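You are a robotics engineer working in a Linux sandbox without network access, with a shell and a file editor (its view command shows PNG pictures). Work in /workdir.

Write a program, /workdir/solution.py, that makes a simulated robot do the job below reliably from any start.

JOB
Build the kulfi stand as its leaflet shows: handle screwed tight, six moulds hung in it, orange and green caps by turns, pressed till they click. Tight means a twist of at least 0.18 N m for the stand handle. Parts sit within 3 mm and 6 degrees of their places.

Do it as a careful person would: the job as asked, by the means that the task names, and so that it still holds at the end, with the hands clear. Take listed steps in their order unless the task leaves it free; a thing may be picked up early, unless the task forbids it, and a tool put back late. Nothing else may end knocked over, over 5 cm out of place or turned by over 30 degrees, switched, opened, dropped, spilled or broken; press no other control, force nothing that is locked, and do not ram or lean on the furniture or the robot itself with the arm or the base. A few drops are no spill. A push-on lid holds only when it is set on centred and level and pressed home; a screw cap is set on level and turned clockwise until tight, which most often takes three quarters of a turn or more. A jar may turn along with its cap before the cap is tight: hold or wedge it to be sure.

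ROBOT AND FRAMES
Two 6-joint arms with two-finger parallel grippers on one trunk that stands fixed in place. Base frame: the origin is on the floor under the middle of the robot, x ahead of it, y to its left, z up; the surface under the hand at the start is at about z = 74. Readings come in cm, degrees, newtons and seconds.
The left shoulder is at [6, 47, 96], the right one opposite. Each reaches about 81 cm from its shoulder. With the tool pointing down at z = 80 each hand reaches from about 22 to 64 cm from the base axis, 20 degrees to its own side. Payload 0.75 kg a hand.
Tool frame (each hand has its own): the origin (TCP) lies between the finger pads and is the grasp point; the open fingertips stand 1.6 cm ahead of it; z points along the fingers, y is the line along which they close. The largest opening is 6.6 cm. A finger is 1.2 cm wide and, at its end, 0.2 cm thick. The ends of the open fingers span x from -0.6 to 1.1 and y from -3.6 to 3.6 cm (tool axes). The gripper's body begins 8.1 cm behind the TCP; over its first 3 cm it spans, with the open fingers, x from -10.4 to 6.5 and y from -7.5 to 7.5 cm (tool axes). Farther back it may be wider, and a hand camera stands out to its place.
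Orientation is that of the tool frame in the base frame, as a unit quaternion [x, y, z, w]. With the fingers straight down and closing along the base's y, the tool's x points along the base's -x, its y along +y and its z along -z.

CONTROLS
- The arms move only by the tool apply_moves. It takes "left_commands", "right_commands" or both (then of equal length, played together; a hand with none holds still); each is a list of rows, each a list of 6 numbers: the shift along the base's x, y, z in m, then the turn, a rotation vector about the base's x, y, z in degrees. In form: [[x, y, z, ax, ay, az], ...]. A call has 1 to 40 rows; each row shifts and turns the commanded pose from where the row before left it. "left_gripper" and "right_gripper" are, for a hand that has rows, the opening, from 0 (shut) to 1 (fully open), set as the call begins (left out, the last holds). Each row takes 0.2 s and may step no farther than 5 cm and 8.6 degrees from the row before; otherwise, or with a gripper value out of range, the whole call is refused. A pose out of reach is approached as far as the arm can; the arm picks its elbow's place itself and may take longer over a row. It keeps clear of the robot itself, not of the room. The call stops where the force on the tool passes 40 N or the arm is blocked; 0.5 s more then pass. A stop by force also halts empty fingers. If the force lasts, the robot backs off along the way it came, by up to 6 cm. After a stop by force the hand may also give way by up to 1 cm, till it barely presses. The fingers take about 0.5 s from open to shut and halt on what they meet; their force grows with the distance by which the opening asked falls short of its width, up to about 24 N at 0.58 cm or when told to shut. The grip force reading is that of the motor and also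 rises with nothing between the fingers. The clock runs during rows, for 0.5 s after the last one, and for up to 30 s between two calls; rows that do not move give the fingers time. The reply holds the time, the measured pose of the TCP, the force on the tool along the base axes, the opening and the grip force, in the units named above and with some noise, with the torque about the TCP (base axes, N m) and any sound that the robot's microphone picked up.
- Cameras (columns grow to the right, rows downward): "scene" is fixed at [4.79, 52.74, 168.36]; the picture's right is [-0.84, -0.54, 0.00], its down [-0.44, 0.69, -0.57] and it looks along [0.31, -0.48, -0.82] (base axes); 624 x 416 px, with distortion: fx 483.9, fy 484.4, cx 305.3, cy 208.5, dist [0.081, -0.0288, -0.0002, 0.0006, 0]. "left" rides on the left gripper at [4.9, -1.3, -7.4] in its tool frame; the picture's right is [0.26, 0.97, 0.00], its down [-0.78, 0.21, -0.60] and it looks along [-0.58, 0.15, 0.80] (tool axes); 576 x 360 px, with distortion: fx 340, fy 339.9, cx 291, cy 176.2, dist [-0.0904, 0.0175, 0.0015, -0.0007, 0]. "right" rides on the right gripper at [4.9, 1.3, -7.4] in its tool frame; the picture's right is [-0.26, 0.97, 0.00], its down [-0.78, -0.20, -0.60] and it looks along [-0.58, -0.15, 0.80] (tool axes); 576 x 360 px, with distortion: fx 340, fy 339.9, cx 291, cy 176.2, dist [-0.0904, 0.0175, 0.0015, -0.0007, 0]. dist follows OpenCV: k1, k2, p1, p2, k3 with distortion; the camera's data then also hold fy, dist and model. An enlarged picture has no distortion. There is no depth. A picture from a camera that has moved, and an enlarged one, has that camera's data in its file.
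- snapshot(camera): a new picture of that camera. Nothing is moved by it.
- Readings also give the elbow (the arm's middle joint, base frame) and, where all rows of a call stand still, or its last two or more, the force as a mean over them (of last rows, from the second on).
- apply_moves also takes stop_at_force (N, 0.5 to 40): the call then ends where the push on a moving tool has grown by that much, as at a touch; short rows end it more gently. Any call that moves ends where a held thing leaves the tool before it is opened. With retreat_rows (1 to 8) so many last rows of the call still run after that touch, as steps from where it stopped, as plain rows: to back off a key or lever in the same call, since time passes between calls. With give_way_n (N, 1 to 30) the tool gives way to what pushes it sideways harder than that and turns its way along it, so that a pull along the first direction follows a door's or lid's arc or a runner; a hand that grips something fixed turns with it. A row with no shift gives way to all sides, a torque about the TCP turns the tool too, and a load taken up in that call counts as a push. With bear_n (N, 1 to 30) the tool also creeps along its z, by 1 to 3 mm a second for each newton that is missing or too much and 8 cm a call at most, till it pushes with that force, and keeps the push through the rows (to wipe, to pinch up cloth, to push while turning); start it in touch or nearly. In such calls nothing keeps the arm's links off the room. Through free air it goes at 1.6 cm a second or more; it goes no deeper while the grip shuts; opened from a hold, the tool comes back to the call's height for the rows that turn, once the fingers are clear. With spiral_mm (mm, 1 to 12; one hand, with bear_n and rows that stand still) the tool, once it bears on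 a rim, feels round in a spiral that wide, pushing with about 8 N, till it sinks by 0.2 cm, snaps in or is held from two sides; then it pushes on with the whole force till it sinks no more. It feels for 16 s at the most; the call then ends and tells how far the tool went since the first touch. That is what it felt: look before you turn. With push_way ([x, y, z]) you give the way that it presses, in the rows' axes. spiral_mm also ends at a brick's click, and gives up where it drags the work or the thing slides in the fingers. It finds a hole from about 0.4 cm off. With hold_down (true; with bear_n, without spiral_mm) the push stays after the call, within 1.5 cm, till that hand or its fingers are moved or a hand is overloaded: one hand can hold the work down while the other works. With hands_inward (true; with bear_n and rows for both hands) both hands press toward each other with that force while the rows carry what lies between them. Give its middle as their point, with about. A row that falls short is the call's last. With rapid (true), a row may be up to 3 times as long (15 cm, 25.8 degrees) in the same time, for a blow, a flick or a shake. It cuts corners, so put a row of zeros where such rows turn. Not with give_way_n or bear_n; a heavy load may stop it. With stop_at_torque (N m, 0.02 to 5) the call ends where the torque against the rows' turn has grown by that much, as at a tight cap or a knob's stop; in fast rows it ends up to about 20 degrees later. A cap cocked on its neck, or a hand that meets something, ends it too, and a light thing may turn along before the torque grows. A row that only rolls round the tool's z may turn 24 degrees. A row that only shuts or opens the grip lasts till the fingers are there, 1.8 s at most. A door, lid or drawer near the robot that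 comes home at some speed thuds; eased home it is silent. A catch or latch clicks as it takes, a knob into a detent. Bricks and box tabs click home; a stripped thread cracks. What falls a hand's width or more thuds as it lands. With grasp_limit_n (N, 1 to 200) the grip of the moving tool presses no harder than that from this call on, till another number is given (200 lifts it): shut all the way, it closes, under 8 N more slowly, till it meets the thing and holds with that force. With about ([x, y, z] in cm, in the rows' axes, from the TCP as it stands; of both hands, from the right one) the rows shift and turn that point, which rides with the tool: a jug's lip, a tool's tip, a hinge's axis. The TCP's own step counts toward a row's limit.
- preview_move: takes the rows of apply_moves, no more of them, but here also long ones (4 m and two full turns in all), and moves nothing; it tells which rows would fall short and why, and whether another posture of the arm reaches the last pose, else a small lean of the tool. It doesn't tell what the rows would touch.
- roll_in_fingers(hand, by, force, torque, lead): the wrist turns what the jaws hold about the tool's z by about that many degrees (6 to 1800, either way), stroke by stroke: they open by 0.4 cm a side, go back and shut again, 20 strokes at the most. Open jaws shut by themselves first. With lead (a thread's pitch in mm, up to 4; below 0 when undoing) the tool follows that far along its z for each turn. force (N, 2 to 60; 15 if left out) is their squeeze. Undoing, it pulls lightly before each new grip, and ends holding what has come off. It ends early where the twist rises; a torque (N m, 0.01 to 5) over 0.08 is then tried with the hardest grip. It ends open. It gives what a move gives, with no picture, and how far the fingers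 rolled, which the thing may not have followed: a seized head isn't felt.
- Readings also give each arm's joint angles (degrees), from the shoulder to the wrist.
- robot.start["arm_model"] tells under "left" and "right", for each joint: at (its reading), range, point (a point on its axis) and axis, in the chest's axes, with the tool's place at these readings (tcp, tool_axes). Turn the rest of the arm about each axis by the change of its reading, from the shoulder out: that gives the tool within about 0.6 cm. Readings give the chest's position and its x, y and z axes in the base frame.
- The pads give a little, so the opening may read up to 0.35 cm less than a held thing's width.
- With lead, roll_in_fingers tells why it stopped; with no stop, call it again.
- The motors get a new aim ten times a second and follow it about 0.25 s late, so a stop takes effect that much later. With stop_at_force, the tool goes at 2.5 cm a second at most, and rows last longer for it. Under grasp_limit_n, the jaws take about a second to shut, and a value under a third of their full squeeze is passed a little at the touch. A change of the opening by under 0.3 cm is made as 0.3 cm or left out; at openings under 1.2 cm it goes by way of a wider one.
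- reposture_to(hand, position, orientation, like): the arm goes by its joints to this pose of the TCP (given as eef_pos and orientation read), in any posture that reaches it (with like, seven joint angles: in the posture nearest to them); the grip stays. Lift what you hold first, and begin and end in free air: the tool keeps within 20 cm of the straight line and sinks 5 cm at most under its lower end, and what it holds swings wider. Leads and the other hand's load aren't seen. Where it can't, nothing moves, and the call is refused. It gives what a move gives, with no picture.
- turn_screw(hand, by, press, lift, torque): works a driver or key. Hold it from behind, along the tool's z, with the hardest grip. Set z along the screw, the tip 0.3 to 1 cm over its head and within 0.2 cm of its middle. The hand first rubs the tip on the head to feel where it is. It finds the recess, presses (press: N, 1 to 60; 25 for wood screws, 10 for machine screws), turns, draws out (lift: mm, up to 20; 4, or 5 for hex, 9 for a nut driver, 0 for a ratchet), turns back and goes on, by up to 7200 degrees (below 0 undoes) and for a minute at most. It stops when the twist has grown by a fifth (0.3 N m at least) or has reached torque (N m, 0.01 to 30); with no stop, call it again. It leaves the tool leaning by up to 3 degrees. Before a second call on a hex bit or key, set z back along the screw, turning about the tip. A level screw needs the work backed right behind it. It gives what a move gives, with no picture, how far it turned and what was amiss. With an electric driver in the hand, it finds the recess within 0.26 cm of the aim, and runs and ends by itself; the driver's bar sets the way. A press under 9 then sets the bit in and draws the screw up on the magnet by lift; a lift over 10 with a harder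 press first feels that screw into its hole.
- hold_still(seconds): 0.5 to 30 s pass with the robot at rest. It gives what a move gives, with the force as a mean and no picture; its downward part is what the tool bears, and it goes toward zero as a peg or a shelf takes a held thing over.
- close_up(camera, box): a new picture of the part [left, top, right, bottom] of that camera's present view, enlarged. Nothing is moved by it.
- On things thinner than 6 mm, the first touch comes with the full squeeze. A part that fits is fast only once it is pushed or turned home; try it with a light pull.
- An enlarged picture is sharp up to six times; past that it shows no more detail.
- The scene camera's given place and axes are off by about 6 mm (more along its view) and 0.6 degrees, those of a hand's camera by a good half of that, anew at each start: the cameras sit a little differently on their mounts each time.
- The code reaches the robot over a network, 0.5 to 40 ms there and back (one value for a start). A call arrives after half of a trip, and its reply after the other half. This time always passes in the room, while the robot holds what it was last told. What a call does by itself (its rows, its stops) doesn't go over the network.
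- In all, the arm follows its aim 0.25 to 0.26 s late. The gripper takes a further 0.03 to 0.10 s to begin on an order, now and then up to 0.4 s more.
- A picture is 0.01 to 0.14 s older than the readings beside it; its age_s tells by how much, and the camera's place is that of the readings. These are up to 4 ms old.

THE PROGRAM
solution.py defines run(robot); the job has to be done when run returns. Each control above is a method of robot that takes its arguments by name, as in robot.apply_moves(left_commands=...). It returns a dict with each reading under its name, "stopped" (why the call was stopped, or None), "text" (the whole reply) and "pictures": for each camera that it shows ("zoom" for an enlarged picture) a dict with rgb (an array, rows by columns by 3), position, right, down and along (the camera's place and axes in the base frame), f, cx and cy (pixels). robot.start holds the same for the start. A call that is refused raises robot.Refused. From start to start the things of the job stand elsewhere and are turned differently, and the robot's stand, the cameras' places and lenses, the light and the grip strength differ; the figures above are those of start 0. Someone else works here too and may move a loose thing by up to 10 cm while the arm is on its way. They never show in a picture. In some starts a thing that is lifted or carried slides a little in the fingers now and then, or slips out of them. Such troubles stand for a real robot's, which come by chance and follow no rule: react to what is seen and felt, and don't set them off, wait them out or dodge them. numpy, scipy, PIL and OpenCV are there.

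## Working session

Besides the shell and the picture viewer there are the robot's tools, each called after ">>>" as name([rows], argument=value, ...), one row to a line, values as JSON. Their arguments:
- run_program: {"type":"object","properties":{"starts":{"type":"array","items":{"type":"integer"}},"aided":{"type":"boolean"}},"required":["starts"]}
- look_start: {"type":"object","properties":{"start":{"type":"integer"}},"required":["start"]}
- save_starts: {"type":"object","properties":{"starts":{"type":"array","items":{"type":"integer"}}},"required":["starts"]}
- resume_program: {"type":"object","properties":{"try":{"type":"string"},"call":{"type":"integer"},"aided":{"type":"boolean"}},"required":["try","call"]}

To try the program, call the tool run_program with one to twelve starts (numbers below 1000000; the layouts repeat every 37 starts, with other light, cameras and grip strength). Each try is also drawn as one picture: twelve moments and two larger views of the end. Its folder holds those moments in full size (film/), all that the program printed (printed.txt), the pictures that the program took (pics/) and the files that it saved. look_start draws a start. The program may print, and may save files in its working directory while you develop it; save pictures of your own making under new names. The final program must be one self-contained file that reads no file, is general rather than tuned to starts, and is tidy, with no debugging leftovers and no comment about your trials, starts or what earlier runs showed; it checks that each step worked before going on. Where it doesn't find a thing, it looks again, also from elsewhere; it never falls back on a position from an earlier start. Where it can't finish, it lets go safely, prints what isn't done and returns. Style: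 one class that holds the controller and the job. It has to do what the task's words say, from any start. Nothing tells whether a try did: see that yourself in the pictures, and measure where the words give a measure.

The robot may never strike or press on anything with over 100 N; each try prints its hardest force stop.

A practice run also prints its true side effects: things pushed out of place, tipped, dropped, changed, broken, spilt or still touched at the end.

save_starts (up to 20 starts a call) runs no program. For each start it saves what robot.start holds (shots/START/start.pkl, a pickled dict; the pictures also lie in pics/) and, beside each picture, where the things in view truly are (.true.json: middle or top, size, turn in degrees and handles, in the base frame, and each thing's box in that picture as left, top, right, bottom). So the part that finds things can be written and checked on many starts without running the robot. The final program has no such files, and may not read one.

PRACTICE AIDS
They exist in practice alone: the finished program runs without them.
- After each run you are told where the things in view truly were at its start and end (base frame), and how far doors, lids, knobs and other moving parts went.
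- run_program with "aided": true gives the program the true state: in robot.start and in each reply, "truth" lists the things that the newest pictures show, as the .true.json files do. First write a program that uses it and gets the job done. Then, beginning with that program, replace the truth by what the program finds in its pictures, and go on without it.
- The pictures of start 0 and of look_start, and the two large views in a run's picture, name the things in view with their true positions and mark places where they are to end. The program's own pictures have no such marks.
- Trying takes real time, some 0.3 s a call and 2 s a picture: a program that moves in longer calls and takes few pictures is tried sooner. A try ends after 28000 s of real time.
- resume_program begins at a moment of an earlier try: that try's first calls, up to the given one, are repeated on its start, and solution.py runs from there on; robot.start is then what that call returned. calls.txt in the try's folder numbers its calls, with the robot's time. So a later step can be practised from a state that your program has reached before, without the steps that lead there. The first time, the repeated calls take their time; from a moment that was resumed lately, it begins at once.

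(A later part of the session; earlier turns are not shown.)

```bash
cd /workdir && cat src/50_controller.py src/55_world.py
```

```text
# ---------------------------------------------------------------- controller and job

SURVEY = (    # point looked at (x, y to the arm's own side), distance, azimuth to the middle, lean, roll
    ((58, 36), 44, 15, 40, 20), ((56, 4), 42, 45, 42, 0), ((54, 34), 48, -5, 30, -40), ((45, 30), 41, 55, 15, 30),
    ((50, 22), 45, 25, 30, -70), ((50, 12), 48, 55, 30, -40), ((38, 44), 46, 35, 10, -60), ((30, 40), 48, 45, 15, -40),
    ((54, 16), 40, 72, 45, 0), ((44, 8), 46, 40, 20, 25), ((34, 4), 46, 60, 15, 50), ((54, 22), 40, -22, 45, 0),
    ((52, 22), 45, 25, 30, 70), ((44, 38), 46, 35, 15, 80), ((52, 44), 48, -40, 0, 70))
PARTS = {'foot': 1, 'disc': 1, 'orange cap': 3, 'green cap': 3, 'handle': 1, 'sleeve': 1, 'mould': 6}
SURE = {('foot', False): 0.42, ('disc', False): 0.42, ('orange cap', False): 0.55, ('green cap', False): 0.55,
        ('handle', False): 0.45, ('handle', True): 0.45, ('sleeve', False): 0.55, ('sleeve', True): 0.55,
        ('mould', False): 0.45, ('mould', True): 0.42}
BACK = np.array([0, 2, 4.5, 7.5])    # distances from a grasp on the open hand's way in and out
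TIGHTEST = 0.12
SQUEEZE = {}
ROD_SEATS = {'sleeve': 1.2, 'disc': 7.0, 'handle': 9.0}


class KulfiBuilder:
    """Drives both arms, keeps a model of what is on the table, and does the job."""

    def __init__(self, robot):
        self.robot = robot
        self.arms = [Record(name=name, side=side, errors=np.zeros(15), held=None, hold=None, trim=np.zeros((2, 6)))
                     for name, side in (('left', -1), ('right', 1))]
        self.left, self.right = self.arms
        self.note(robot.start)
        for arm in self.arms:
            arm.aim, arm.grip = arm.q.copy(), arm.gap
        self.parts, self.views, self.lenses = [], [], {}
        self.rack = self.cap_board = self.table_edge = None
        self.scenery = np.zeros((0, 3))
        self.chance = np.random.default_rng(0)

    # ------------------------------------------------------------ readings and calibrated poses

    def note(self, reply):
        self.reply = reply
        for arm in self.arms:
            frame = Rotation.from_quat(reply[arm.name + '_orientation']).as_matrix()
            arm.q = inverse(arm.side, np.array(reply[arm.name + '_eef_pos'], float), frame)
            joints = np.delete(reply[arm.name + '_joint angles'], 2)
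            if abs(arm.q - joints).max() > 3:
                arm.q = joints
            arm.gap = reply[arm.name + '_finger_gap']
            arm.force = np.array(reply[arm.name + '_contact_force'])

    def call(self, control, **arguments):
        reply = getattr(self.robot, control)(**arguments)
        if 'left_eef_pos' in reply:
            self.note(reply)
        return reply

    def other(self, arm):
        return self.right if arm is self.left else self.left

    def links(self, arm, q=None):
        """True TCP, tool frame, elbow and wrist at the present or given readings."""
        tcp, frame, elbow, wrist = forward(arm.side, (arm.q if q is None else q) + arm.errors[:6])
        return tcp + arm.errors[6:9], frame, elbow + arm.errors[6:9], wrist + arm.errors[6:9]

    def tool(self, arm, q=None):
        return self.links(arm, q)[:2]

    def joints_for(self, arm, tcp, frame):
        return inverse(arm.side, tcp - arm.errors[6:9], frame) - arm.errors[:6]

    def arm_bodies(self, arm):
        """Gripper and forearm as convex bodies where they are now."""
        tcp, frame, elbow, wrist = self.links(arm)
        return ([placed(body, tcp, frame) for body in gripper(arm.side, round(arm.gap * 10))]
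                + [placed(FOREARM_BODY, elbow, frame_along(unit(wrist - elbow)))])

    # ------------------------------------------------------------ moving

    def follow(self, arm, path, speed=1.0, grip=None, touching=False, settle=0, **options):
        """Runs through joint waypoints, leading each joint by its play. False if the robot stopped early."""
        middle, half = joint_play(arm.q)
        edges = middle + [-half, half] + arm.trim
        slack = (arm.q - arm.aim - edges[0]) / (edges[1] - edges[0])
        if touching or abs(path[-1] - arm.q).max() > 8:
            slack = np.clip(slack, 0, 1)
        aims, last, run = [arm.aim], arm.q, np.zeros(6)
        for q in path:
            step = q - last
            run = np.where(step * run >= 0, run + step, step)
            slack = np.clip(slack - step / 0.25, np.minimum(slack, 0), np.maximum(slack, 1))
            middle, half = joint_play(q)
            edges = middle + [-half, half] + arm.trim
            aims.append(q - edges[0] - slack * (edges[1] - edges[0]))
            last = q
        if not self.command(arm, aims, speed, grip, settle, **options):
            return False
        if not touching:
            miss = np.clip(arm.trim + arm.q - last, -0.5, 0.5) - arm.trim
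            arm.trim += 0.5 * miss * [(run > 0.4) & (slack <= 0), (run < -0.4) & (slack >= 1)]
            arm.trim[1] = np.maximum(arm.trim[1], arm.trim[0] - 1.6 * half)
        return True

    def command(self, arm, aims, speed=1.0, grip=None, settle=0, **options):
        """Sends joint commands as rows of tool steps. False if the robot stopped early or can't follow them."""
        tcps, frames = forward(arm.side, np.array(aims))[:2]
        counts = np.maximum(length(np.diff(tcps, axis=0)) / 4.3, length(turns_between(frames)) / 8.0) / speed
        aims = np.concatenate([aims[:1], *(np.linspace(a, b, int(count) + 2)[1:]
                                           for a, b, count in zip(aims, aims[1:], counts)), *[aims[-1:]] * settle])
        tcps, frames = forward(arm.side, aims)[:2]
        rows = np.c_[np.diff(tcps, axis=0) / 100, turns_between(frames)]
        if grip is not None:
            arm.grip = grip
            options[arm.name + '_gripper'] = float(np.clip(grip / FULL_GAP, 0, 1))
        for first in range(0, len(rows), 40):
            batch = {arm.name + '_commands': rows[first:first + 40].tolist()}
            if rows.any() and 'fall short' in self.call('preview_move', **batch)['text']:
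                return False
            reply = self.call('apply_moves', **batch, **options)
            arm.aim = arm.q.copy() if reply['stopped'] else aims[min(first + 40, len(rows))]
            if not reply['stopped'] and ('out of reach' in reply['text'] or abs(arm.q - arm.aim).max() > 15):
                arm.aim = arm.q - joint_play(arm.q)[0]
                self.reposture(arm, arm.aim)
                return False
            if reply['stopped']:
                return False
        return True

    def sweep(self, arm, start, end, speed=1.0):
        """Waypoints of an even joint move that starts and ends gently."""
        tcps, frames = self.tool(arm, np.linspace(start, end, 9))
        rows = max(length(np.diff(tcps, axis=0)).sum() / 4.0, length(turns_between(frames)).sum() / 7.5) / speed
        count = int(rows) + 2
        pace = np.minimum(np.minimum(np.arange(count), np.arange(count)[::-1]) + 0.5, 1)
        return start + (np.cumsum(pace) / pace.sum())[:, None] * (end - start)

    def reposture(self, arm, q):
        """Goes to joint angles by the robot's own planner, after which the commanded pose is known exactly."""
        tcp, frame = forward(arm.side, q)[:2]
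        try:
            reply = self.call('reposture_to', hand=arm.name, position=list(tcp), like=list(np.insert(q, 2, 0)),
                              orientation=list(Rotation.from_matrix(frame).as_quat()))
        except self.robot.Refused:
            return False
        arm.aim = arm.q.copy() if reply['stopped'] else q
        return not reply['stopped']

    # ------------------------------------------------------------ pictures and calibration

    def picture(self, arm, zoom=None):
        """A picture of a hand's camera, or of a box in it, with the camera's calibrated pose."""
        if zoom is None:
            shot = self.call('snapshot', camera=arm.name)['pictures'][arm.name]
        else:
            shot = self.call('close_up', camera=arm.name, box=[int(side) for side in zoom])['pictures']['zoom']
        frame = Rotation.from_matrix(np.c_[shot['right'], shot['down'], shot['along']]).as_matrix()
        view = Record(rgb=shot['rgb'], side=arm.side, q=arm.q, read_pose=(np.array(shot['position'], float), frame),
                      focal=np.array([shot['f'], shot.get('fy', shot['f'])]), centre=np.array([shot['cx'], shot['cy']]),
                      distortion=np.array(shot.get('dist', np.zeros(5)), float),
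                      postures=[(each.q, each.gap) for each in self.arms])
        return self.register(view)

    def register(self, view):
        """Sets a view's camera pose, and the robot's bodies in it, by the present calibration."""
        view.eye, view.frame = camera_pose(view.side, self.arms[view.side > 0].errors, view.q, *view.read_pose)
        view.robot = [PLATFORM]
        for arm, (q, gap) in zip(self.arms, view.postures):
            bodies = self.arm_bodies(Record(side=arm.side, errors=arm.errors, q=q, gap=gap))
            view.robot += bodies[:2] if arm.side == view.side else bodies
        if view.distortion.any():
            tcp, frame = self.tool(self.arms[view.side > 0], view.q)
            self.lenses[view.side] = Record(**{**vars(view), 'eye': (view.eye - tcp) @ frame, 'frame': frame.T @ view.frame})
        return view

    def survey(self):
        """Pictures of the table from many wrist postures; both arms end at home."""
        for arm in sorted(self.arms, key=lambda each: abs(self.tool(each)[0][1])):
            if not self.reposture(arm, HOME):
                self.follow(arm, self.sweep(arm, arm.q, HOME))
            self.command(arm, [arm.aim] * 2, grip=FULL_GAP)
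        for arm in self.arms:
            for (x, y), distance, azimuth, lean, roll in SURVEY:
                pose = aimed_camera(arm.side, np.array([x, -arm.side * y, 76]), distance, arm.side * azimuth, lean,
                                    -arm.side * roll)
                if self.follow(arm, self.sweep(arm, arm.q, self.joints_for(arm, *pose)), settle=2):
                    view = self.picture(arm)
                    view.features = keypoints(view)
                    self.views.append(view)
            self.follow(arm, self.sweep(arm, arm.q, HOME))

    def calibrate(self):
        """Finds the arms' errors and the fixed things, and sets the height so that the boards lie where they do."""
        errors, _, points = bundle_adjust(self.views, np.array([arm.errors for arm in self.arms]))
        self.set_errors(errors)
        self.rack = self.find_fixture('rack', (52, 27), 20)
        self.cap_board = self.find_fixture('cap board', (50, -27), 20)
        rise = BOARD_TOP - (self.rack.origin[2] + self.cap_board.origin[2]) / 2
        errors[:, 8] += rise
        self.set_errors(errors)
        self.rack.origin[2] = self.cap_board.origin[2] = BOARD_TOP
        between = (self.rack.origin + self.cap_board.origin) / 2
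        self.table_edge = self.find_fixture('table edge', between - (BOARD[0] + 8) * X, 5)
        self.table_edge.origin[2] = TABLE
        self.scenery = self.scenery_from(points + rise * UP)

    def set_errors(self, errors):
        for arm, found in zip(self.arms, errors):
            arm.errors = found.copy()
        for view in self.views:
            self.register(view)

    def find_fixture(self, kind, centre, radius):
        views = views_of(np.array([*centre[:2], TABLE]), self.views, 12)
        guesses = [guess for _, guess in search([kind], centre, radius, views[:8], 0.8)[:4]]
        return max((fit(guess, views, loose_spread(guess, 0.5)) for guess in guesses), key=lambda part: part.support)

    def scenery_from(self, points):
        """Points on the leaflet and on the things beside the mould board, from the triangulated features."""
        points = points[(points[:, 2] > TABLE + 1.2) & (points[:, 2] < 112) & (points[:, 0] > 15) & (points[:, 0] < 110)]
        points = points[(length(points[:, None] - points) < 4).sum(1) >= 4]
        beside = points[((points - self.rack.origin) @ self.rack.frame[:, 1] > BOARD[1] + 3) & (points[:, 2] < 82)]
        behind = points[points[:, 0] > min(self.rack.origin[0], self.cap_board.origin[0]) + BOARD[0]]
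        if len(behind) < 20:
            return beside
        corners = behind[np.random.default_rng(0).integers(len(behind), size=(3, 400))]
        normals = unit(np.cross(corners[1] - corners[0], corners[2] - corners[0]))
        on = (abs(behind @ normals.T - (corners[0] * normals).sum(1)) < 0.5) & (abs(normals[:, 0]) > 0.5)
        sheet = behind[on[:, on.sum(0).argmax()]]
        centre = sheet.mean(0)
        across = unit(np.cross(UP, np.linalg.svd(sheet - centre, full_matrices=False)[2][2]))
        upward = np.linalg.svd(sheet - centre - np.outer((sheet - centre) @ across, across), full_matrices=False)[2][0]
        upward *= np.sign(upward[2])
        sideways, rising = (sheet - centre) @ across, (sheet - centre) @ upward
        grid = box(np.arange(sideways.min() - 3, sideways.max() + 4, 1.2),
                   np.arange((TABLE - centre[2]) / upward[2], rising.max() + 4, 1.2), (0,))
        return np.r_[beside, centre + grid[:, :1] * across + grid[:, 1:2] * upward]

    # ------------------------------------------------------------ what is where

    def ground(self, points):
        """Height of the table or board under points."""
        height = np.full(points.shape[:-1], TABLE)
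        for board in (self.rack, self.cap_board):
            height[(abs((points - board.origin) @ board.frame[:, :2]) < np.array(BOARD) + 0.3).all(-1)] = BOARD_TOP
        return height

    def others(self, *but):
        """The parts that lie or stand somewhere, and the rack."""
        return [self.rack] + [part for part in self.parts if part.place not in ('hand', 'lost')
                              and not any(part is each for each in but)]

    def blockers(self, part, *but):
        """Bodies that may hide the part."""
        return bodies_of(other for other in self.others(part, *but) if length((other.origin - part.origin)[:2]) < 30)

    def obstacles(self, *but):
        return np.concatenate([self.scenery] + [skin_of(part) for part in self.others(*but)])

    def rate(self, guess, views, replaces=None):
        """Fits a guess, and rates by outline and colour how sure it is that such a part is there."""
        blockers = self.blockers(guess, replaces)
        found = fit(guess, views, loose_spread(guess), blockers)
        found.rating = (found.support * (0.4 + 0.6 * min(1, 1.4 * tint_of(found, views, blockers)))
                        * found.evidence / (found.evidence + 8) / SURE[found.kind, tilt_of(found) > 45])
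        lowest = skin_of(found)[:, 2].min()
        if not TABLE - 0.6 < lowest < BOARD_TOP + 1.2 or self.overlaps(found, replaces):
            found.rating = 0.0
        return found

    def rack_hole_of(self, part):
        """The number of the rack's hole in which a mould hangs, or None."""
        misses = length(((point_on(part, 5.3) - self.rack.origin) @ self.rack.frame - RACK_HOLES)[:, :2])
        return misses.argmin() if part.kind == 'mould' and tilt_of(part) < 20 and misses.min() < 1 else None

    def overlaps(self, found, replaces=None):
        """Whether a part would lie in the same space as a known one."""
        core = np.array([point_on(found, share * found.shape.height) for share in (0.1, 0.3, 0.5, 0.7, 0.9)])
        in_rack = self.rack_hole_of(found) is not None
        near = [other for other in self.others(replaces)[int(in_rack):] if length(other.origin - found.origin) < 30]
        return any(distance_to(body, core).min() < 0.3 for body in bodies_of(near))

    def guesses(self, kinds, views, centres):
        """Rest poses that match the views in the squares around the centres, best first."""
        found = []
        for centre in centres:
            best = views_of(np.array([*centre[:2], TABLE + 2]), views, 6)
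            found += search(kinds, centre, 8, best)[:25 * len(kinds)] if best else []
        return [guess for _, guess in sorted(found, key=lambda entry: -entry[0])]

    def candidates(self, kind, guesses, views, count, replaces=None):
        """The first guesses of a kind that don't clash with known parts, fitted and sorted by their rating."""
        rated = []
        for guess in guesses:
            if len(rated) == count:
                break
            if guess.kind == kind and not self.overlaps(guess, replaces) and not any(
                    length(middle_of(guess) - middle_of(other)) < 1 and angle_between(
                        guess.frame[:, 2], other.frame[:, 2]) < 20 for other in rated):
                rated.append(self.rate(guess, views_of(middle_of(guess), views, 8), replaces))
        return sorted(rated, key=lambda found: -found.rating)

    def table_tiles(self):
        front = self.table_edge.origin[0]
        return box(front + np.array([7, 23, 39]), self.rack.origin[1] + np.arange(22, -80, -16), (0,))

    def take_stock(self):
        """Finds every part in the survey pictures; the doubtful ones get a close look."""
        guesses = self.guesses(list(PARTS), self.views, self.table_tiles())
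        for kind, count in PARTS.items():
            for found in self.candidates(kind, guesses, self.views, 160 if kind == 'mould' else 12):
                if count and found.rating > 0.5 and not self.overlaps(found):
                    self.parts.append(thing(kind, found.origin, found.frame, place='loose' if found.rating > 1 else 'doubtful'))
                    count -= 1
            self.parts += [thing(kind, np.zeros(3), np.eye(3), place='lost') for _ in range(count)]
```

```bash
cd /workdir && cat src/60_planning.py
```

```text
    # ------------------------------------------------------------ planning

    def surroundings(self, arm, *but):
        """Points that the arm has to keep clear of."""
        other = self.other(arm)
        load = [skin_of(carried(other.hold, *self.tool(other)))] if other.held else []
        return np.concatenate([self.obstacles(*but), skin_of_bodies(self.arm_bodies(other)), *load])

    def room(self, bodies, origin, frame, points, raised=0.0):
        """How far bodies, given in a frame, stay from the points and the ground.

        Beside the mould board, where other things lie, the ground counts as raised.
        """
        local = (points - origin) @ frame
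        corners = np.concatenate([body.corners for body in bodies])
        local = local[((local > corners.min(0) - 3) & (local < corners.max(0) + 3)).all(1)]
        corners = corners @ frame.T + origin
        beside = (corners - self.rack.origin) @ self.rack.frame[:, 1] > BOARD[1] + 4
        return min((corners[:, 2] - self.ground(corners) - raised * beside).min(),
                   *(distance_to(body, local).min(initial=3) for body in bodies))

    def hand_room(self, arm, q, gap, points):
        """The least room that fingers, gripper and forearm have in a posture."""
        tcp, frame, elbow, wrist = self.links(arm, q)
        bodies = gripper(arm.side, round(gap * 10))
        forearm = frame_along(unit(wrist - elbow))
        return min(self.room(bodies[:2], tcp, frame, points), self.room(bodies[2:], tcp, frame, points, 4.5) - 0.3,
                   self.room([FOREARM_BODY], elbow, forearm, points[points[:, 2] > wrist[2] - 8]) - 0.5,
                   base_room(arm.side, q))

    def travel_room(self, arm, q, points):
        """The least room of the hand and what it holds; a load away from the table counts as having none."""
        room = self.hand_room(arm, q, arm.gap, points)
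        if arm.held is None:
            return room
        load = carried(arm.hold, *self.tool(arm, q))
        inside = min((middle_of(load) - self.table_edge.origin) @ self.table_edge.frame[:, 0],
                     (middle_of(load) - self.cap_board.origin) @ self.cap_board.frame[:, 1] + BOARD[1] + 3)
        return min(room, inside, self.room(load.shape.bodies, load.origin, load.frame, points, 4.5))

    def route(self, arm, goal, margin):
        """The shortest chain of joint postures to the goal that keeps a margin, or None."""
        points = self.surroundings(arm)
        ends = np.array([arm.q, goal])
        tcps, frames = self.tool(arm, ends)
        inward = unit((shoulder(arm.side) - tcps) * [1, 1, 0])
        vias = [self.joints_for(arm, tcps + up * UP + back * inward, frames) for up in (3, 7, 12, 19) for back in (0, 7)]
        vias += [self.joints_for(arm, tcps - back * frames[:, :, 2], frames) for back in (5, 12)]
        chance = np.random.default_rng(0)
        between = ends[0] + chance.random((40, 1)) * (ends[1] - ends[0])
        vias += [between + chance.normal([0, -15, -5, 0, 0, 0], [12, 12, 18, 20, 20, 20], (40, 6)), [HOME]]
        nodes = np.array([*ends] + [q for q in np.concatenate(vias)
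                                    if joint_room(q) > 0 and self.travel_room(arm, q, points) > margin])
        places = self.tool(arm, nodes)[0]
        cost = (length(places[:, None] - places) + 0.15 * length(nodes[:, None] - nodes) + 3
                + 0.4 * np.maximum(places[:, 2], places[:, None, 2]) - 0.4 * TABLE)
        end_rooms = np.array([self.travel_room(arm, q, points) for q in ends])

        @lru_cache(None)
        def is_free(i, j):
            for q in self.sweep(arm, nodes[i], nodes[j], 0.4):
                needed = min(margin, (end_rooms - 0.25 + 0.15 * length(self.tool(arm, q)[0] - tcps)).min())
                if self.travel_room(arm, q, points) < needed:
                    return False
            return True

        while True:
            before = dijkstra(cost, indices=1, return_predecessors=True)[1]
            if before[0] < 0:
                return None
            chain = [0]
            while chain[-1] != 1 and is_free(chain[-1], before[chain[-1]]):
                chain.append(before[chain[-1]])
            if chain[-1] == 1:
                return nodes[chain]
            cost[chain[-1], before[chain[-1]]] = cost[before[chain[-1]], chain[-1]] = 0

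    def way_out(self, part):
        """Shifts that take a part from where it lies up into free air, first sideways if it lies under something."""
        if self.rack_hole_of(part) is not None:
            return np.outer([1, 3, 5, 7.5], UP)
        points = self.obstacles(part)
        start = min(0.3, self.room(part.shape.bodies, part.origin + 0.5 * UP, part.frame, points))
        best, best_room = None, -np.inf
        for distance, azimuth in [(0, 0), *product((1.5, 3, 5, 7), range(0, 360, 30))]:
            aside = [0.5 * UP + share * distance * heading(azimuth) for share in (0.33, 0.67, 1)]
            way = np.array(aside[:3 if distance else 0] + [aside[-1] + up * UP for up in (0.7, 2, 4)])
            room = min(self.room(part.shape.bodies, part.origin + shift, part.frame, points)
                       for shift in [*way, way[-1] + 2 * UP])
            if room > start - 0.15:
                return way
            if room > best_room:
                best, best_room = way, room
        return best

    def spots_of(self, part):
        """Where a part is, as spots to take it from; either end of a lying sleeve may be its top."""
        way = self.way_out(part)
        poses = [(part.origin, part.frame[:, 2])]
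        if part.kind == 'sleeve':
            poses.append((point_on(part, part.shape.height), -part.frame[:, 2]))
        return [thing(part.kind, origin, resting_frame(axis), way=way) for origin, axis in poses]

    def visits(self, arm, hold, spots):
        """The ways to have a held thing at one of the spots that the joints allow, cheapest first.

        Each has the postures on the way in with open fingers, and those on the way out with the thing.
        """
        found = []
        for spot in spots:
            tcps, tools = tool_for(hold, spot.origin, spot.frame @ spin(2, np.arange(0, 360, 15.0)))
            places = np.concatenate([tcps[:, None] - BACK[:, None] * tools[:, None, :, 2], tcps[:, None] + spot.way], 1)
            qs = self.joints_for(arm, places, tools[:, None])
            spare = joint_room(qs).min(1)
            cost = (0.008 * angle_between(tools[:, :, 2], -UP) + 4 * tools[:, 2, 1] ** 2 + np.maximum(2 - spare / 7, 0) ** 2
                    + 0.001 * length(qs[:, 0] - HOME) + getattr(spot, 'cost', 0))
            found += [Record(arm=arm, hold=hold, spot=spot, cost=cost[k], tcp=tcps[k], frame=tools[k],
                             empty=qs[k, :len(BACK)], laden=qs[k, len(BACK):])
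                      for k in np.flatnonzero((spare > 2) & (np.ptp(qs, axis=1).max(1) < 90))]
        return sorted(found, key=lambda visit: visit.cost)

    def best_visit(self, visits, points, limit=np.inf):
        """The visit that is cheapest once its tightness is counted, with the opening that suits it; or None."""
        best = None
        for visit in visits:
            if visit.cost >= limit:
                break
            arm, width = visit.arm, GRIPS[visit.hold.kind][0]
            near = np.r_[points[length(points - visit.tcp) < 45], skin_of(visit.spot)]
            for spare in (1.6, 1.1, 0.7):
                room = self.hand_room(arm, visit.empty[0], width + spare, near)
                for q in visit.empty[1:] if room > TIGHTEST else ():
                    room = min(room, self.hand_room(arm, q, width + spare, near))
                for q in visit.laden if room > TIGHTEST else ():
                    room = min(room, self.hand_room(arm, q, width, near[:-len(visit.spot.shape.skin)]))
                cost = visit.cost + max(2.4 - 4 * room, 0) ** 2 + 0.3 * (1.6 - spare)
                if room > TIGHTEST and cost < limit:
                    best, limit = Record(**{**vars(visit), 'cost': cost, 'opening': width + spare}), cost
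                if room > spare / 2 - 0.35 or room < -0.4:
                    break
        return best

    def holds_for(self, kind):
        """Ways to hold a kind of thing, each with a cost."""
        return [(hold_of(kind, height, depth, lean), 0.012 * abs(lean) + 0.2 * rank)
                for rank, (height, depth) in enumerate(GRIPS[kind][1]) for lean in range(-130, 131, 10)]

    def plan_transfer(self, part, starts, goals, limit=np.inf):
        """The cheapest way to take a part from one of some spots to one of some others with one grasp, or None."""
        options = []
        for arm in self.arms:
            points = self.obstacles(part)
            for hold, cost in self.holds_for(part.kind):
                takes = self.visits(arm, hold, starts)
                puts = takes and self.visits(arm, hold, goals)
                if puts:
                    options.append((cost + takes[0].cost + puts[0].cost, cost, takes, puts, points))
        best = None
        for least, cost, takes, puts, points in sorted(options, key=lambda option: option[0]):
            if least >= limit:
                break
            take = self.best_visit(takes, points, limit - cost - puts[0].cost)
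            put = take and self.best_visit(puts, points, limit - cost - take.cost)
            if put:
                limit = cost + take.cost + put.cost
                best = Record(take=take, put=put, cost=limit)
        return best

    def free_sites(self, radius, *but):
        """Level places on the table with free ground around them, and how much more room each has."""
        edge = self.table_edge
        sites = box(np.arange(radius + 0.7, 42, 1.0), np.arange(-45, 46, 1.0), (0,)) @ edge.frame.T + edge.origin
        rims = self.ground(sites[:, None] + (radius + 0.2) * heading(np.arange(0, 360, 15.0)))
        sites[:, 2] = rims[:, 0]
        sites = sites[(np.ptp(rims, axis=1) == 0) & (abs((sites - self.rack.origin) @ self.rack.frame[:, 1] + 30) < 42)]
        spare = KDTree(self.obstacles(*but)[:, :2]).query(sites[:, :2])[0] - radius
        return sites[spare > 0.4], spare[spare > 0.4]

    def viewpoint(self, arm, point, distances, leans, seen=()):
        """A free posture from which the arm's camera sees a point: near the present one, unlike the views seen."""
        grid = np.array(list(product(distances, range(0, 360, 15), leans, range(0, 360, 20))), float).T
        tcps, frames = aimed_camera(arm.side, point, *grid)
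        qs, eyes = self.joints_for(arm, tcps, frames), tcps + frames @ lens_place(arm.side)
        cost = (0.004 * length(qs - arm.q) + 0.02 * grid[0] + np.maximum(1 - joint_room(qs) / 12, 0)
                + 0.15 * self.chance.random(len(qs)))
        for view in seen:
            cost += 4 * np.maximum(1 - angle_between(eyes - point, view.eye - point) / 70, 0)
        other = self.other(arm)
        bodies = [body for body in bodies_of(self.others()) if distance_to(body, point[None])[0] > 1.2] + [PLATFORM]
        bodies += self.arm_bodies(other)[2:] if other.held else []
        points = self.surroundings(arm) if other.held else self.obstacles()
        probes = point + 1.2 * np.r_[np.zeros((1, 3)), heading(90.0 * np.arange(4)), [UP]]
        for k in [k for k in np.argsort(cost) if joint_room(qs[k]) > 3][:400]:
            if hidden(probes, eyes[k], bodies).sum() < 2 and self.hand_room(arm, qs[k], FULL_GAP, points) > 2.3:
                return qs[k]
        return None
```

```bash
cd /workdir && cat src/65_handling.py src/70_job.py src/90_run.py; cat dev/harness.py dev/x3.py dev/build.py
```

```text
    # ------------------------------------------------------------ going places

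    def travel(self, arm, goal):
        """Goes to a posture around everything known. False if there is no way or the arm was stopped."""
        other = self.other(arm)
        if abs(other.q - HOME).max() > 10 and other.held is None and self.crowds(arm, goal):
            self.travel(other, HOME)
        for margin, speed in ((2.2, 0.9), (0.9, 0.4)):
            chain = self.route(arm, goal, margin)
            if chain is not None:
                speed *= 1 if arm.held is None else 0.7
                path = np.concatenate([self.sweep(arm, a, b, speed) for a, b in zip(chain, chain[1:])])
                return self.follow(arm, path, settle=1)
        return False

    def crowds(self, arm, goal):
        """Whether the other arm is near the direct way to a posture."""
        points = skin_of_bodies(self.arm_bodies(self.other(arm)))
        for q in np.linspace(arm.q, goal, 8):
            tcp, _, _, wrist = self.links(arm, q)
            if min(length(points - tcp).min(), length(points - (tcp + wrist) / 2).min()) < 15:
                return True
        return False

    def glide(self, arm, tcp, frame, step=1.0, **options):
        """Moves the tool straight to a pose, by so many cm a row."""
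        start, facing = self.tool(arm)
        rotation = turn_of(frame @ facing.T)
        count = int(max(length(tcp - start), length(rotation) / 4) / step) + 1
        shares = np.arange(1, count + 1)[:, None] / count
        path = self.joints_for(arm, start + shares * (tcp - start), turn(shares * rotation) @ facing)
        return abs(np.diff(path, axis=0, prepend=[arm.q])).max() < 30 and self.follow(arm, path, **options)

    def miss_of(self, arm, tcp, frame, point):
        """How far a point that rides with the tool is from where it would be with the tool at a pose."""
        now, facing = self.tool(arm)
        return now + facing @ point - tcp - frame @ point

    def settle_at(self, arm, tcp, frame, point=(0, 0, 0), tolerance=0.08, step=1.0):
        """Moves to a pose in free air, and corrects until a point on the tool is there."""
        for _ in range(6):
            if not self.glide(arm, tcp, frame, step, settle=1):
                return False
            miss = self.miss_of(arm, tcp, frame, point)
            if length(miss * [1, 1, 0.3]) < tolerance:
                break
        return length(miss) < 0.6

    def set_grip(self, arm, gap, **options):
        return self.command(arm, [arm.aim] * 2, grip=gap, **options)

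    # ------------------------------------------------------------ looking

    def close_picture(self, arm, point, radius):
        """An enlarged picture of what lies around a point."""
        tcp, frame = self.tool(arm)
        lens = self.lenses[arm.side]
        view = Record(**vars(lens))
        view.eye, view.frame = tcp + frame @ lens.eye, frame @ lens.frame
        size = np.array(lens.rgb.shape[1::-1])
        half = size * min(0.5, radius * lens.focal[0] / length(point - view.eye) / size[1])
        centre = np.clip(project(view, point), half, size - half)
        return self.picture(arm, [*(centre - half), *(centre + half)] if half[1] < 0.4 * size[1] else None)

    def look_at(self, point, radius, count=2, distances=(22, 28, 35), leans=(15, 30, 45), arms=None):
        """Enlarged pictures of a place from different sides, by the free hands."""
        views = []
        arms = arms or sorted(self.arms, key=lambda each: length(shoulder(each.side) - point))
        for arm in [each for each in arms if each.held is None] * count:
            while len(views) < count:
                q = self.viewpoint(arm, point, distances, leans, views)
                if q is None or not self.travel(arm, q):
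                    break
                if arm.grip < FULL_GAP:
                    self.set_grip(arm, FULL_GAP)
                views.append(self.close_picture(arm, point, radius))
        return views

    def move_to(self, part, found):
        part.origin, part.frame = found.origin, found.frame

    def remeasure(self, part, views, within=0.8):
        """Updates a part's pose if the views show it about where it is thought to be."""
        found = self.rate(part, views, part)
        if found.rating < 0.8 or length(middle_of(found) - middle_of(part)) > within:
            return False
        self.move_to(part, found)
        return True

    def confirm(self, part):
        """Looks at a part from two sides. It counts as lost if it isn't there."""
        before = middle_of(part)
        if not self.remeasure(part, self.look_at(before, 4 + part.shape.profile[:, 0].max()), 2.0):
            part.place = 'lost'
        else:
            part.place = 'confirmed' if length(middle_of(part) - before) < 0.8 else 'loose'

    # ------------------------------------------------------------ taking and letting go

    def take(self, part, visit):
        """Looks at a part from just before the grasp, grips it and lifts it. False if it isn't in the hand then."""
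        arm, hold = visit.arm, visit.hold
        self.move_to(part, visit.spot)
        if not self.travel(arm, visit.empty[-1]):
            return False
        if abs(arm.grip - visit.opening) > 0.1:
            self.set_grip(arm, visit.opening)
        views = [self.picture(arm)]
        seen = self.remeasure(part, views)
        if not seen and part.place != 'confirmed':
            part.place = 'doubtful'
            return False
        tcp, frame = self.grasp_pose(visit, part)
        if seen and self.glide(arm, tcp - 4 * frame[:, 2], frame, settle=1):
            self.remeasure(part, views + [self.picture(arm)])
            tcp, frame = self.grasp_pose(visit, part)
        self.settle_at(arm, tcp - 2.2 * frame[:, 2], frame, tolerance=0.15)
        self.glide(arm, tcp, frame, 0.5, settle=1)
        if length(self.miss_of(arm, tcp, frame, np.zeros(3))) > 0.2:
            self.glide(arm, tcp, frame, 0.5, settle=1, touching=True)
        if length(self.miss_of(arm, tcp, frame, np.zeros(3))) < 0.5:
            self.set_grip(arm, 0, settle=1, grasp_limit_n=SQUEEZE.get(part.kind, 200))
            if abs(arm.gap - GRIPS[part.kind][0] + 0.15) < 0.45:
                return self.lift(arm, part, visit.spot.way)
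            self.set_grip(arm, visit.opening)
        self.glide(arm, tcp - 6 * frame[:, 2], frame)
        part.place = 'doubtful'
        return False

    def grasp_pose(self, visit, found):
        """The tool pose of a planned grasp on the part as it has been found since."""
        planned = visit.frame @ visit.hold.frame
        return tool_for(visit.hold, found.origin, swing(planned[:, 2], found.frame[:, 2]) @ planned)

    def lift(self, arm, part, way):
        """Lifts a part that has just been gripped. False if it doesn't come along."""
        tcp, frame = self.tool(arm)
        hold = seen_from(part, tcp, frame)
        axis = hold.frame[:, 2]
        arm.hold = thing(part.kind, hold.origin * [1, 0, 1], swing(axis, unit(axis * [1, 0, 1])) @ hold.frame)
        arm.held, part.place = part, 'hand'
        corners = np.r_[[np.zeros(3)], way]
        shifts = np.concatenate([np.linspace(a, b, int(length(b - a) / 0.7) + 2)[1:] for a, b in zip(corners, corners[1:])])
        self.follow(arm, self.joints_for(arm, tcp + shifts, frame), settle=1)
        return self.still_holds(arm)

    def still_holds(self, arm):
        """Whether the fingers are still on the part; if not, it counts as lost from where the hand is."""
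        if arm.gap > 0.45 * GRIPS[arm.held.kind][0]:
            return True
        self.move_to(arm.held, carried(arm.hold, *self.tool(arm)))
        arm.held.place, arm.held = 'lost', None
        return False

    def measure_hold(self, arm, views, shifts=(0.15, 0.04, 0.15)):
        """Updates how the part sits in the fingers from pictures taken in the present pose."""
        tcp, frame = self.tool(arm)
        guess = carried(arm.hold, tcp, frame)
        lever = middle_of(guess) - tcp
        turns = frame * [0.7, 3, 0.7]
        spread = np.c_[np.r_[frame * shifts, np.zeros((3, 3))],
                       np.r_[np.cross(np.radians(turns.T), lever).T, turns]]
        found = fit(guess, views, spread, self.blockers(guess))
        arm.hold = seen_from(found, tcp, frame)
        return found

    def release(self, arm, opening):
        """Opens the fingers and draws the hand back; gives a picture from there."""
        part = arm.held
        self.move_to(part, carried(arm.hold, *self.tool(arm)))
        self.set_grip(arm, opening)
        arm.held, part.place = None, 'loose'
        tcp, frame = self.tool(arm)
        self.glide(arm, tcp - BACK[1] * frame[:, 2], frame, 0.6)
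        self.glide(arm, tcp - BACK[-1] * frame[:, 2], frame, 1.5, settle=1)
        return self.picture(arm)

    def bring(self, arm, goals):
        """Carries the held part to above the best of the goals. Gives that visit, or None."""
        visit = self.best_visit(self.visits(arm, arm.hold, goals), self.obstacles())
        arrived = visit and self.travel(arm, visit.laden[-1])
        return visit if self.still_holds(arm) and arrived else None

    def placing_pose(self, arm, origin, axis):
        """The tool pose nearest to the present one that has the held part at an origin, along an axis."""
        frame = self.tool(arm)[1] @ arm.hold.frame
        return tool_for(arm.hold, origin, swing(frame[:, 2], axis) @ frame)

    def lower(self, arm, origin, axis, step=0.4):
        """Moves the held part to where it may touch something. Gives how far it stays above that."""
        self.glide(arm, *self.placing_pose(arm, origin, axis), step, settle=1, touching=True)
        return carried(arm.hold, *self.tool(arm)).origin[2] - origin[2]

    # ------------------------------------------------------------ the job

    def part_named(self, kind):
        return next(part for part in self.parts if part.kind == kind)

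    def fetch(self, part, goals):
        """Gets a part into a hand, held so that it can be put at one of the goals. Gives that arm, or None."""
        for _ in range(4):
            if part.place == 'doubtful':
                self.confirm(part)
            plan = self.plan_transfer(part, self.spots_of(part), goals)
            if plan and self.take(part, plan.take):
                return plan.take.arm
        return None

    def site_goals(self):
        """Places for the foot, the better the nearer both shoulders are."""
        foot = self.part_named('foot')
        sites, spare = self.free_sites(7.8, foot)
        reach = np.sort([length((sites - shoulder(arm.side))[:, :2]) for arm in self.arms], 0)
        cost = 0.1 * reach[1] + 0.5 * np.maximum(reach[0] - 54, 0) + 0.25 * np.maximum(3 - spare, 0) ** 2
        return [thing('foot', sites[k], np.eye(3), way=np.outer([1, 4], UP), cost=cost[k] - cost.min())
                for k in np.argsort(cost)[:1]]

    def set_down(self, arm, goals):
        visit = self.bring(arm, goals)
        if not visit:
            return False
        part, goal = arm.held, visit.spot
        self.measure_hold(arm, [self.picture(arm)])
        self.settle_at(arm, *self.placing_pose(arm, goal.origin + UP, goal.frame[:, 2]), tolerance=0.2)
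        self.lower(arm, goal.origin - 0.15 * UP, goal.frame[:, 2], 0.3)
        view = self.release(arm, visit.opening)
        self.move_to(part, self.rate(part, [view], part))
        return True

    def rod_goal(self, kind):
        foot, seat = self.part_named('foot'), ROD_SEATS[kind]
        way = np.outer(np.linspace(1, foot.shape.height - seat + 4, 4), UP)
        return thing(kind, point_on(foot, seat), np.eye(3), way=way)

    def sight(self, arm, target, point):
        """Measures the held part and the part that it goes on in the same pictures, taken by the other hand."""
        views = self.look_at(point, 5, 2, (26, 33, 42), (55, 64, 72), [self.other(arm)])
        load = carried(arm.hold, *self.tool(arm))
        found = fit(target, views, np.diag([0.25, 0.25, 0.2, 0.3, 0.3, 0.5]), self.blockers(target) + bodies_of([load]))
        held = self.measure_hold(arm, views, (0.25, 0.25, 0.25))
        self.move_to(target, found)
        return found, held

def run(robot):
    KulfiBuilder(robot).build()
import pickle,time,traceback,os,glob
np.set_printoptions(precision=2,suppress=True,linewidth=200)
def slim(v): return Record(**{k:(cv2.imencode('.png',x)[1] if k=='rgb' and x.ndim==3 else x) for k,x in vars(v).items() if k not in('lab','features','maps','free')})
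def fat(v): v.rgb=cv2.imdecode(v.rgb,cv2.IMREAD_COLOR); return v
class Packer(pickle.Pickler):
    def persistent_id(s,o):
        for k,v in SHAPES.items():
            if o is v: return k
class Unpacker(pickle.Unpickler):
    def persistent_load(s,k): return SHAPES[k]
def brief(x):
    if isinstance(x,Record):
        if hasattr(x,'take'): return 'plan(%.2f %s -> %s)'%(x.cost,brief(x.take),brief(x.put))
        if hasattr(x,'laden'): return 'visit(%s lean%.0f tilt%.0f az%.0f c%.2f o%.1f)'%(x.arm.name,angle_between(x.hold.frame[:,2],-UP)*np.sign(x.hold.frame[0,2]),angle_between(x.frame[:,2],-UP),bearing(x.frame[:,0]),x.cost,x.opening)
        if hasattr(x,'side') and hasattr(x,'aim'): return x.name
        if hasattr(x,'rgb'): return 'pic%d'%getattr(x,'n',0)
        if hasattr(x,'kind'): return '%s%s t%.1f'%(x.kind,middle_of(x),tilt_of(x))+''.join(' %s%.2f'%(k[0],getattr(x,k)) for k in('support','rating','doubt') if hasattr(x,k))
    if isinstance(x,(list,tuple)): return '['+', '.join(map(brief,x[:3]))+(' ..%d'%len(x) if len(x)>3 else '')+']'
    if isinstance(x,np.ndarray): return str(x) if x.size<=6 else '*'
    return '%.2f'%x if isinstance(x,float) else str(x)
class Dev(KulfiBuilder):
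    def __init__(s,robot):
        s.calls=[]; s.shots=[]; s.t0=time.time(); s.n=0; s.now=robot.start['time_s']; s.depth=0; s.quiet=0; s.latest=[]
        super().__init__(robot)
    def call(s,control,**kw):
        r=super().call(control,**kw); s.n+=1; s.now=r.get('time_s',s.now)
        s.calls.append(dict(n=s.n,control=control,kw={k:v for k,v in kw.items() if 'commands' not in k},reply={k:v for k,v in r.items() if k not in('pictures','truth')},aims=[a.aim.copy() for a in s.arms],qs=[a.q.copy() for a in s.arms]))
        if r.get('truth') and r.get('pictures'): s.latest=r['truth']
        if control=='preview_move':
            if 'fall short' in r['text']: s.say('PREVIEW',r['text'][:200])
            return r
        if 'out of reach' in r['text']: s.say('SHORT',[l for l in r['text'].split('\n') if 'out of reach' in l][0])
        if r.get('stopped'): s.say('STOPPED',control,r['stopped'])
        ex=[l for l in r['text'].split('\n') if l.strip() and l.split(':')[0] not in r and control not in('snapshot','close_up') and 'allow' not in l and not l.startswith('Moved')]
        if ex: s.say('TEXT',control,ex)
        if r.get('sound'): s.say('SOUND',r['sound'])
        return r
    def say(s,*a): print('[%d %.0fs]'%(s.n,s.now)+' '*s.depth,*[brief(x) for x in a],flush=True)
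    def tru(s,p):
        T=[t for t in s.latest if 'centre' in t and p.kind in t['name']]
        return min(T,key=lambda t:length(middle_of(p)-t['centre'])) if T else dict(centre=[np.nan]*3,tilt=np.nan,yaw=np.nan)
    def off(s,p): t=s.tru(p); return 'off%s tilt%s'%(middle_of(p)-t['centre'],t['tilt'])
    def picture(s,arm,zoom=None):
        v=super().picture(arm,zoom); v.n=s.n; v.truth=s.latest
        w=slim(v); w.model=[(p.kind,p.origin.copy(),p.frame.copy(),p.place) for p in s.parts]+[(a.held.kind,*[getattr(carried(a.hold,*s.tool(a)),k) for k in('origin','frame')],'held') for a in s.arms if a.held]
        s.shots.append(w); return v
    def checkpoint(s,name):
        state={k:v for k,v in vars(s).items() if k not in('robot','calls','shots','views','reply','t0','lenses')}
        state['lenses']={k:slim(v) for k,v in s.lenses.items()}
        if not os.path.exists('views.pkl'): pickle.dump([slim(v) for v in s.views],open('views.pkl','wb'))
        Packer(open('ck_%d_%s.pkl'%(s.n,name),'wb')).dump(state); s.say('CHECKPOINT',name)
    def restore(s):
        if s.now<5: return None
        best=[]
        for f in glob.glob('/workdir/runs/*/ck_*.pkl'):
            if os.path.dirname(f)==os.getcwd(): continue
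            try: st=Unpacker(open(f,'rb')).load()
            except Exception: continue
            best.append((abs(st['now']-s.now)+sum(abs(a.q-b.q).sum() for a,b in zip(st['arms'],s.arms))-1e-9*os.path.getmtime(f),f))
        f=min(best)[1]; vars(s).update(Unpacker(open(f,'rb')).load()); s.views=[fat(v) for v in pickle.load(open(os.path.dirname(f)+'/views.pkl','rb'))]
        for v in s.lenses.values(): fat(v)
        s.note(s.robot.start); s.depth=0; s.say('RESTORED',f); return f.split('_')[-1][:-4]
    def save(s):
        pickle.dump(dict(calls=s.calls,shots=s.shots,errors=[a.errors for a in s.arms],scenery=s.scenery,start={k:v for k,v in s.robot.start.items() if k!='pictures'}),open('log.pkl','wb'))
def traced(name,enter=False):
    def method(s,*a,**kw):
        if enter and not s.quiet: s.say('>',name,*a)
        s.depth+=enter; s.quiet+=name in QUIET
        try: r=getattr(KulfiBuilder,name)(s,*a,**kw)
        finally: s.depth-=enter; s.quiet-=name in QUIET
        if not s.quiet and not(name in FAILS and r): s.say(name,*([] if enter or name in BARE else a),'=',r,*([s.off(r)] if isinstance(r,Record) and hasattr(r,'support') else []))
        return r
    if hasattr(KulfiBuilder,name): setattr(Dev,name,method)
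QUIET=('take_stock','candidates','plan_detour'); FAILS=('travel','glide','settle_at','still_holds'); BARE=('rate','measure_hold','plan_transfer','lift','bring')
for n in ('rate','measure_hold','plan_transfer','lift','bring','lower','sight','confirm','look_at','release','plan_detour')+FAILS+QUIET: traced(n)
for n in ('take','fetch','set_down'): traced(n,True)
def run(robot):
    d=Dev(robot)
    try: experiment(d)
    except Exception: print(traceback.format_exc())
    d.say('real %.0f s, cpu %.0f s'%(time.time()-d.t0,time.process_time())); d.save(); print('\n'*3000)
def state(d,arm): return 'tcp%s gap%.2f F%s T%s'%(d.tool(arm)[0],arm.gap,arm.force,d.reply[arm.name+'_ft_torque'])
def thread(d,kind):
    part=d.part_named(kind); foot=d.part_named('foot')
    arm=d.fetch(part,[d.rod_goal(kind)])
    if not arm: return
    d.say('hold',arm.hold.origin,arm.hold.frame[:,2]); d.measure_hold(arm,[d.picture(arm)]); d.say('hold',arm.hold.origin,arm.hold.frame[:,2])
    goal=d.rod_goal(kind); visit=d.bring(arm,[goal])
    if not visit: return
    d.measure_hold(arm,[d.picture(arm)]); d.say('hold',arm.hold.origin,arm.hold.frame[:,2],'foot',d.off(foot))
    tip=point_on(foot,10.2)
    d.settle_at(arm,*d.placing_pose(arm,tip+2.2*UP,UP),point=arm.hold.origin)
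    target=d.part_named('disc') if kind=='handle' else foot
    f,h=d.sight(arm,target,tip+1.5*UP); d.say(d.off(f),f.supports,h.supports)
    if kind=='handle': tip=point_on(target,3.2)
    else: tip=point_on(foot,10.2)
    d.say('seen error',h.origin-tip,'tilt',tilt_of(h))
    d.settle_at(arm,*d.placing_pose(arm,tip+0.6*UP,UP),point=arm.hold.origin,tolerance=.06,step=.4)
    c=carried(arm.hold,*d.tool(arm)); d.close_picture(d.other(arm),tip,3)
    d.say('hover',c.origin-tip,'true',np.array(d.tru(c)['centre'])-d.tru(foot)['centre']); d.checkpoint('hover'+kind)
    d.lower(arm,tip-0.8*UP,UP,0.25); d.say(carried(arm.hold,*d.tool(arm)).origin-tip,state(d,arm)); d.close_picture(d.other(arm),tip,3)
    if carried(arm.hold,*d.tool(arm)).origin[2]>tip[2]-0.45 and kind!='handle': d.say('blocked'); return arm
    seat=tip-(10.2-ROD_SEATS[kind])*UP
    if kind!='handle':
        d.lower(arm,seat+1*UP,UP,.6); d.say(state(d,arm))
    d.lower(arm,seat-0.2*UP,UP,0.3); d.say(state(d,arm))
    d.release(arm,visit.opening); v=d.close_picture(d.other(arm),tip,6); d.say(d.off(part),d.tru(part),d.off(foot));  part.place='fitted'
    return arm
def experiment(d):
    at=d.restore()
    if not at:
        d.survey(); d.calibrate(); d.take_stock(); d.checkpoint('stock')
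    foot=d.part_named('foot'); goals=d.site_goals(); d.say(goals)
    arm=d.fetch(foot,goals); d.set_down(arm,goals); foot.place='fitted'
    d.checkpoint('foot')
    for kind in('sleeve','disc','handle'):
        arm=thread(d,kind)
        if not arm or arm.held: return
        d.checkpoint(kind)
import sys,glob
src=''.join(open(f).read() for f in sorted(glob.glob('/workdir/src/[0-8]*.py')))
if len(sys.argv)>1: src+='\n\n'+open('/workdir/dev/harness.py').read()+''.join(open(f).read() for f in sys.argv[1:])
else: src+=open('/workdir/src/90_run.py').read()
compile(src,'solution.py','exec'); open('/workdir/solution.py','w').write(src)
```

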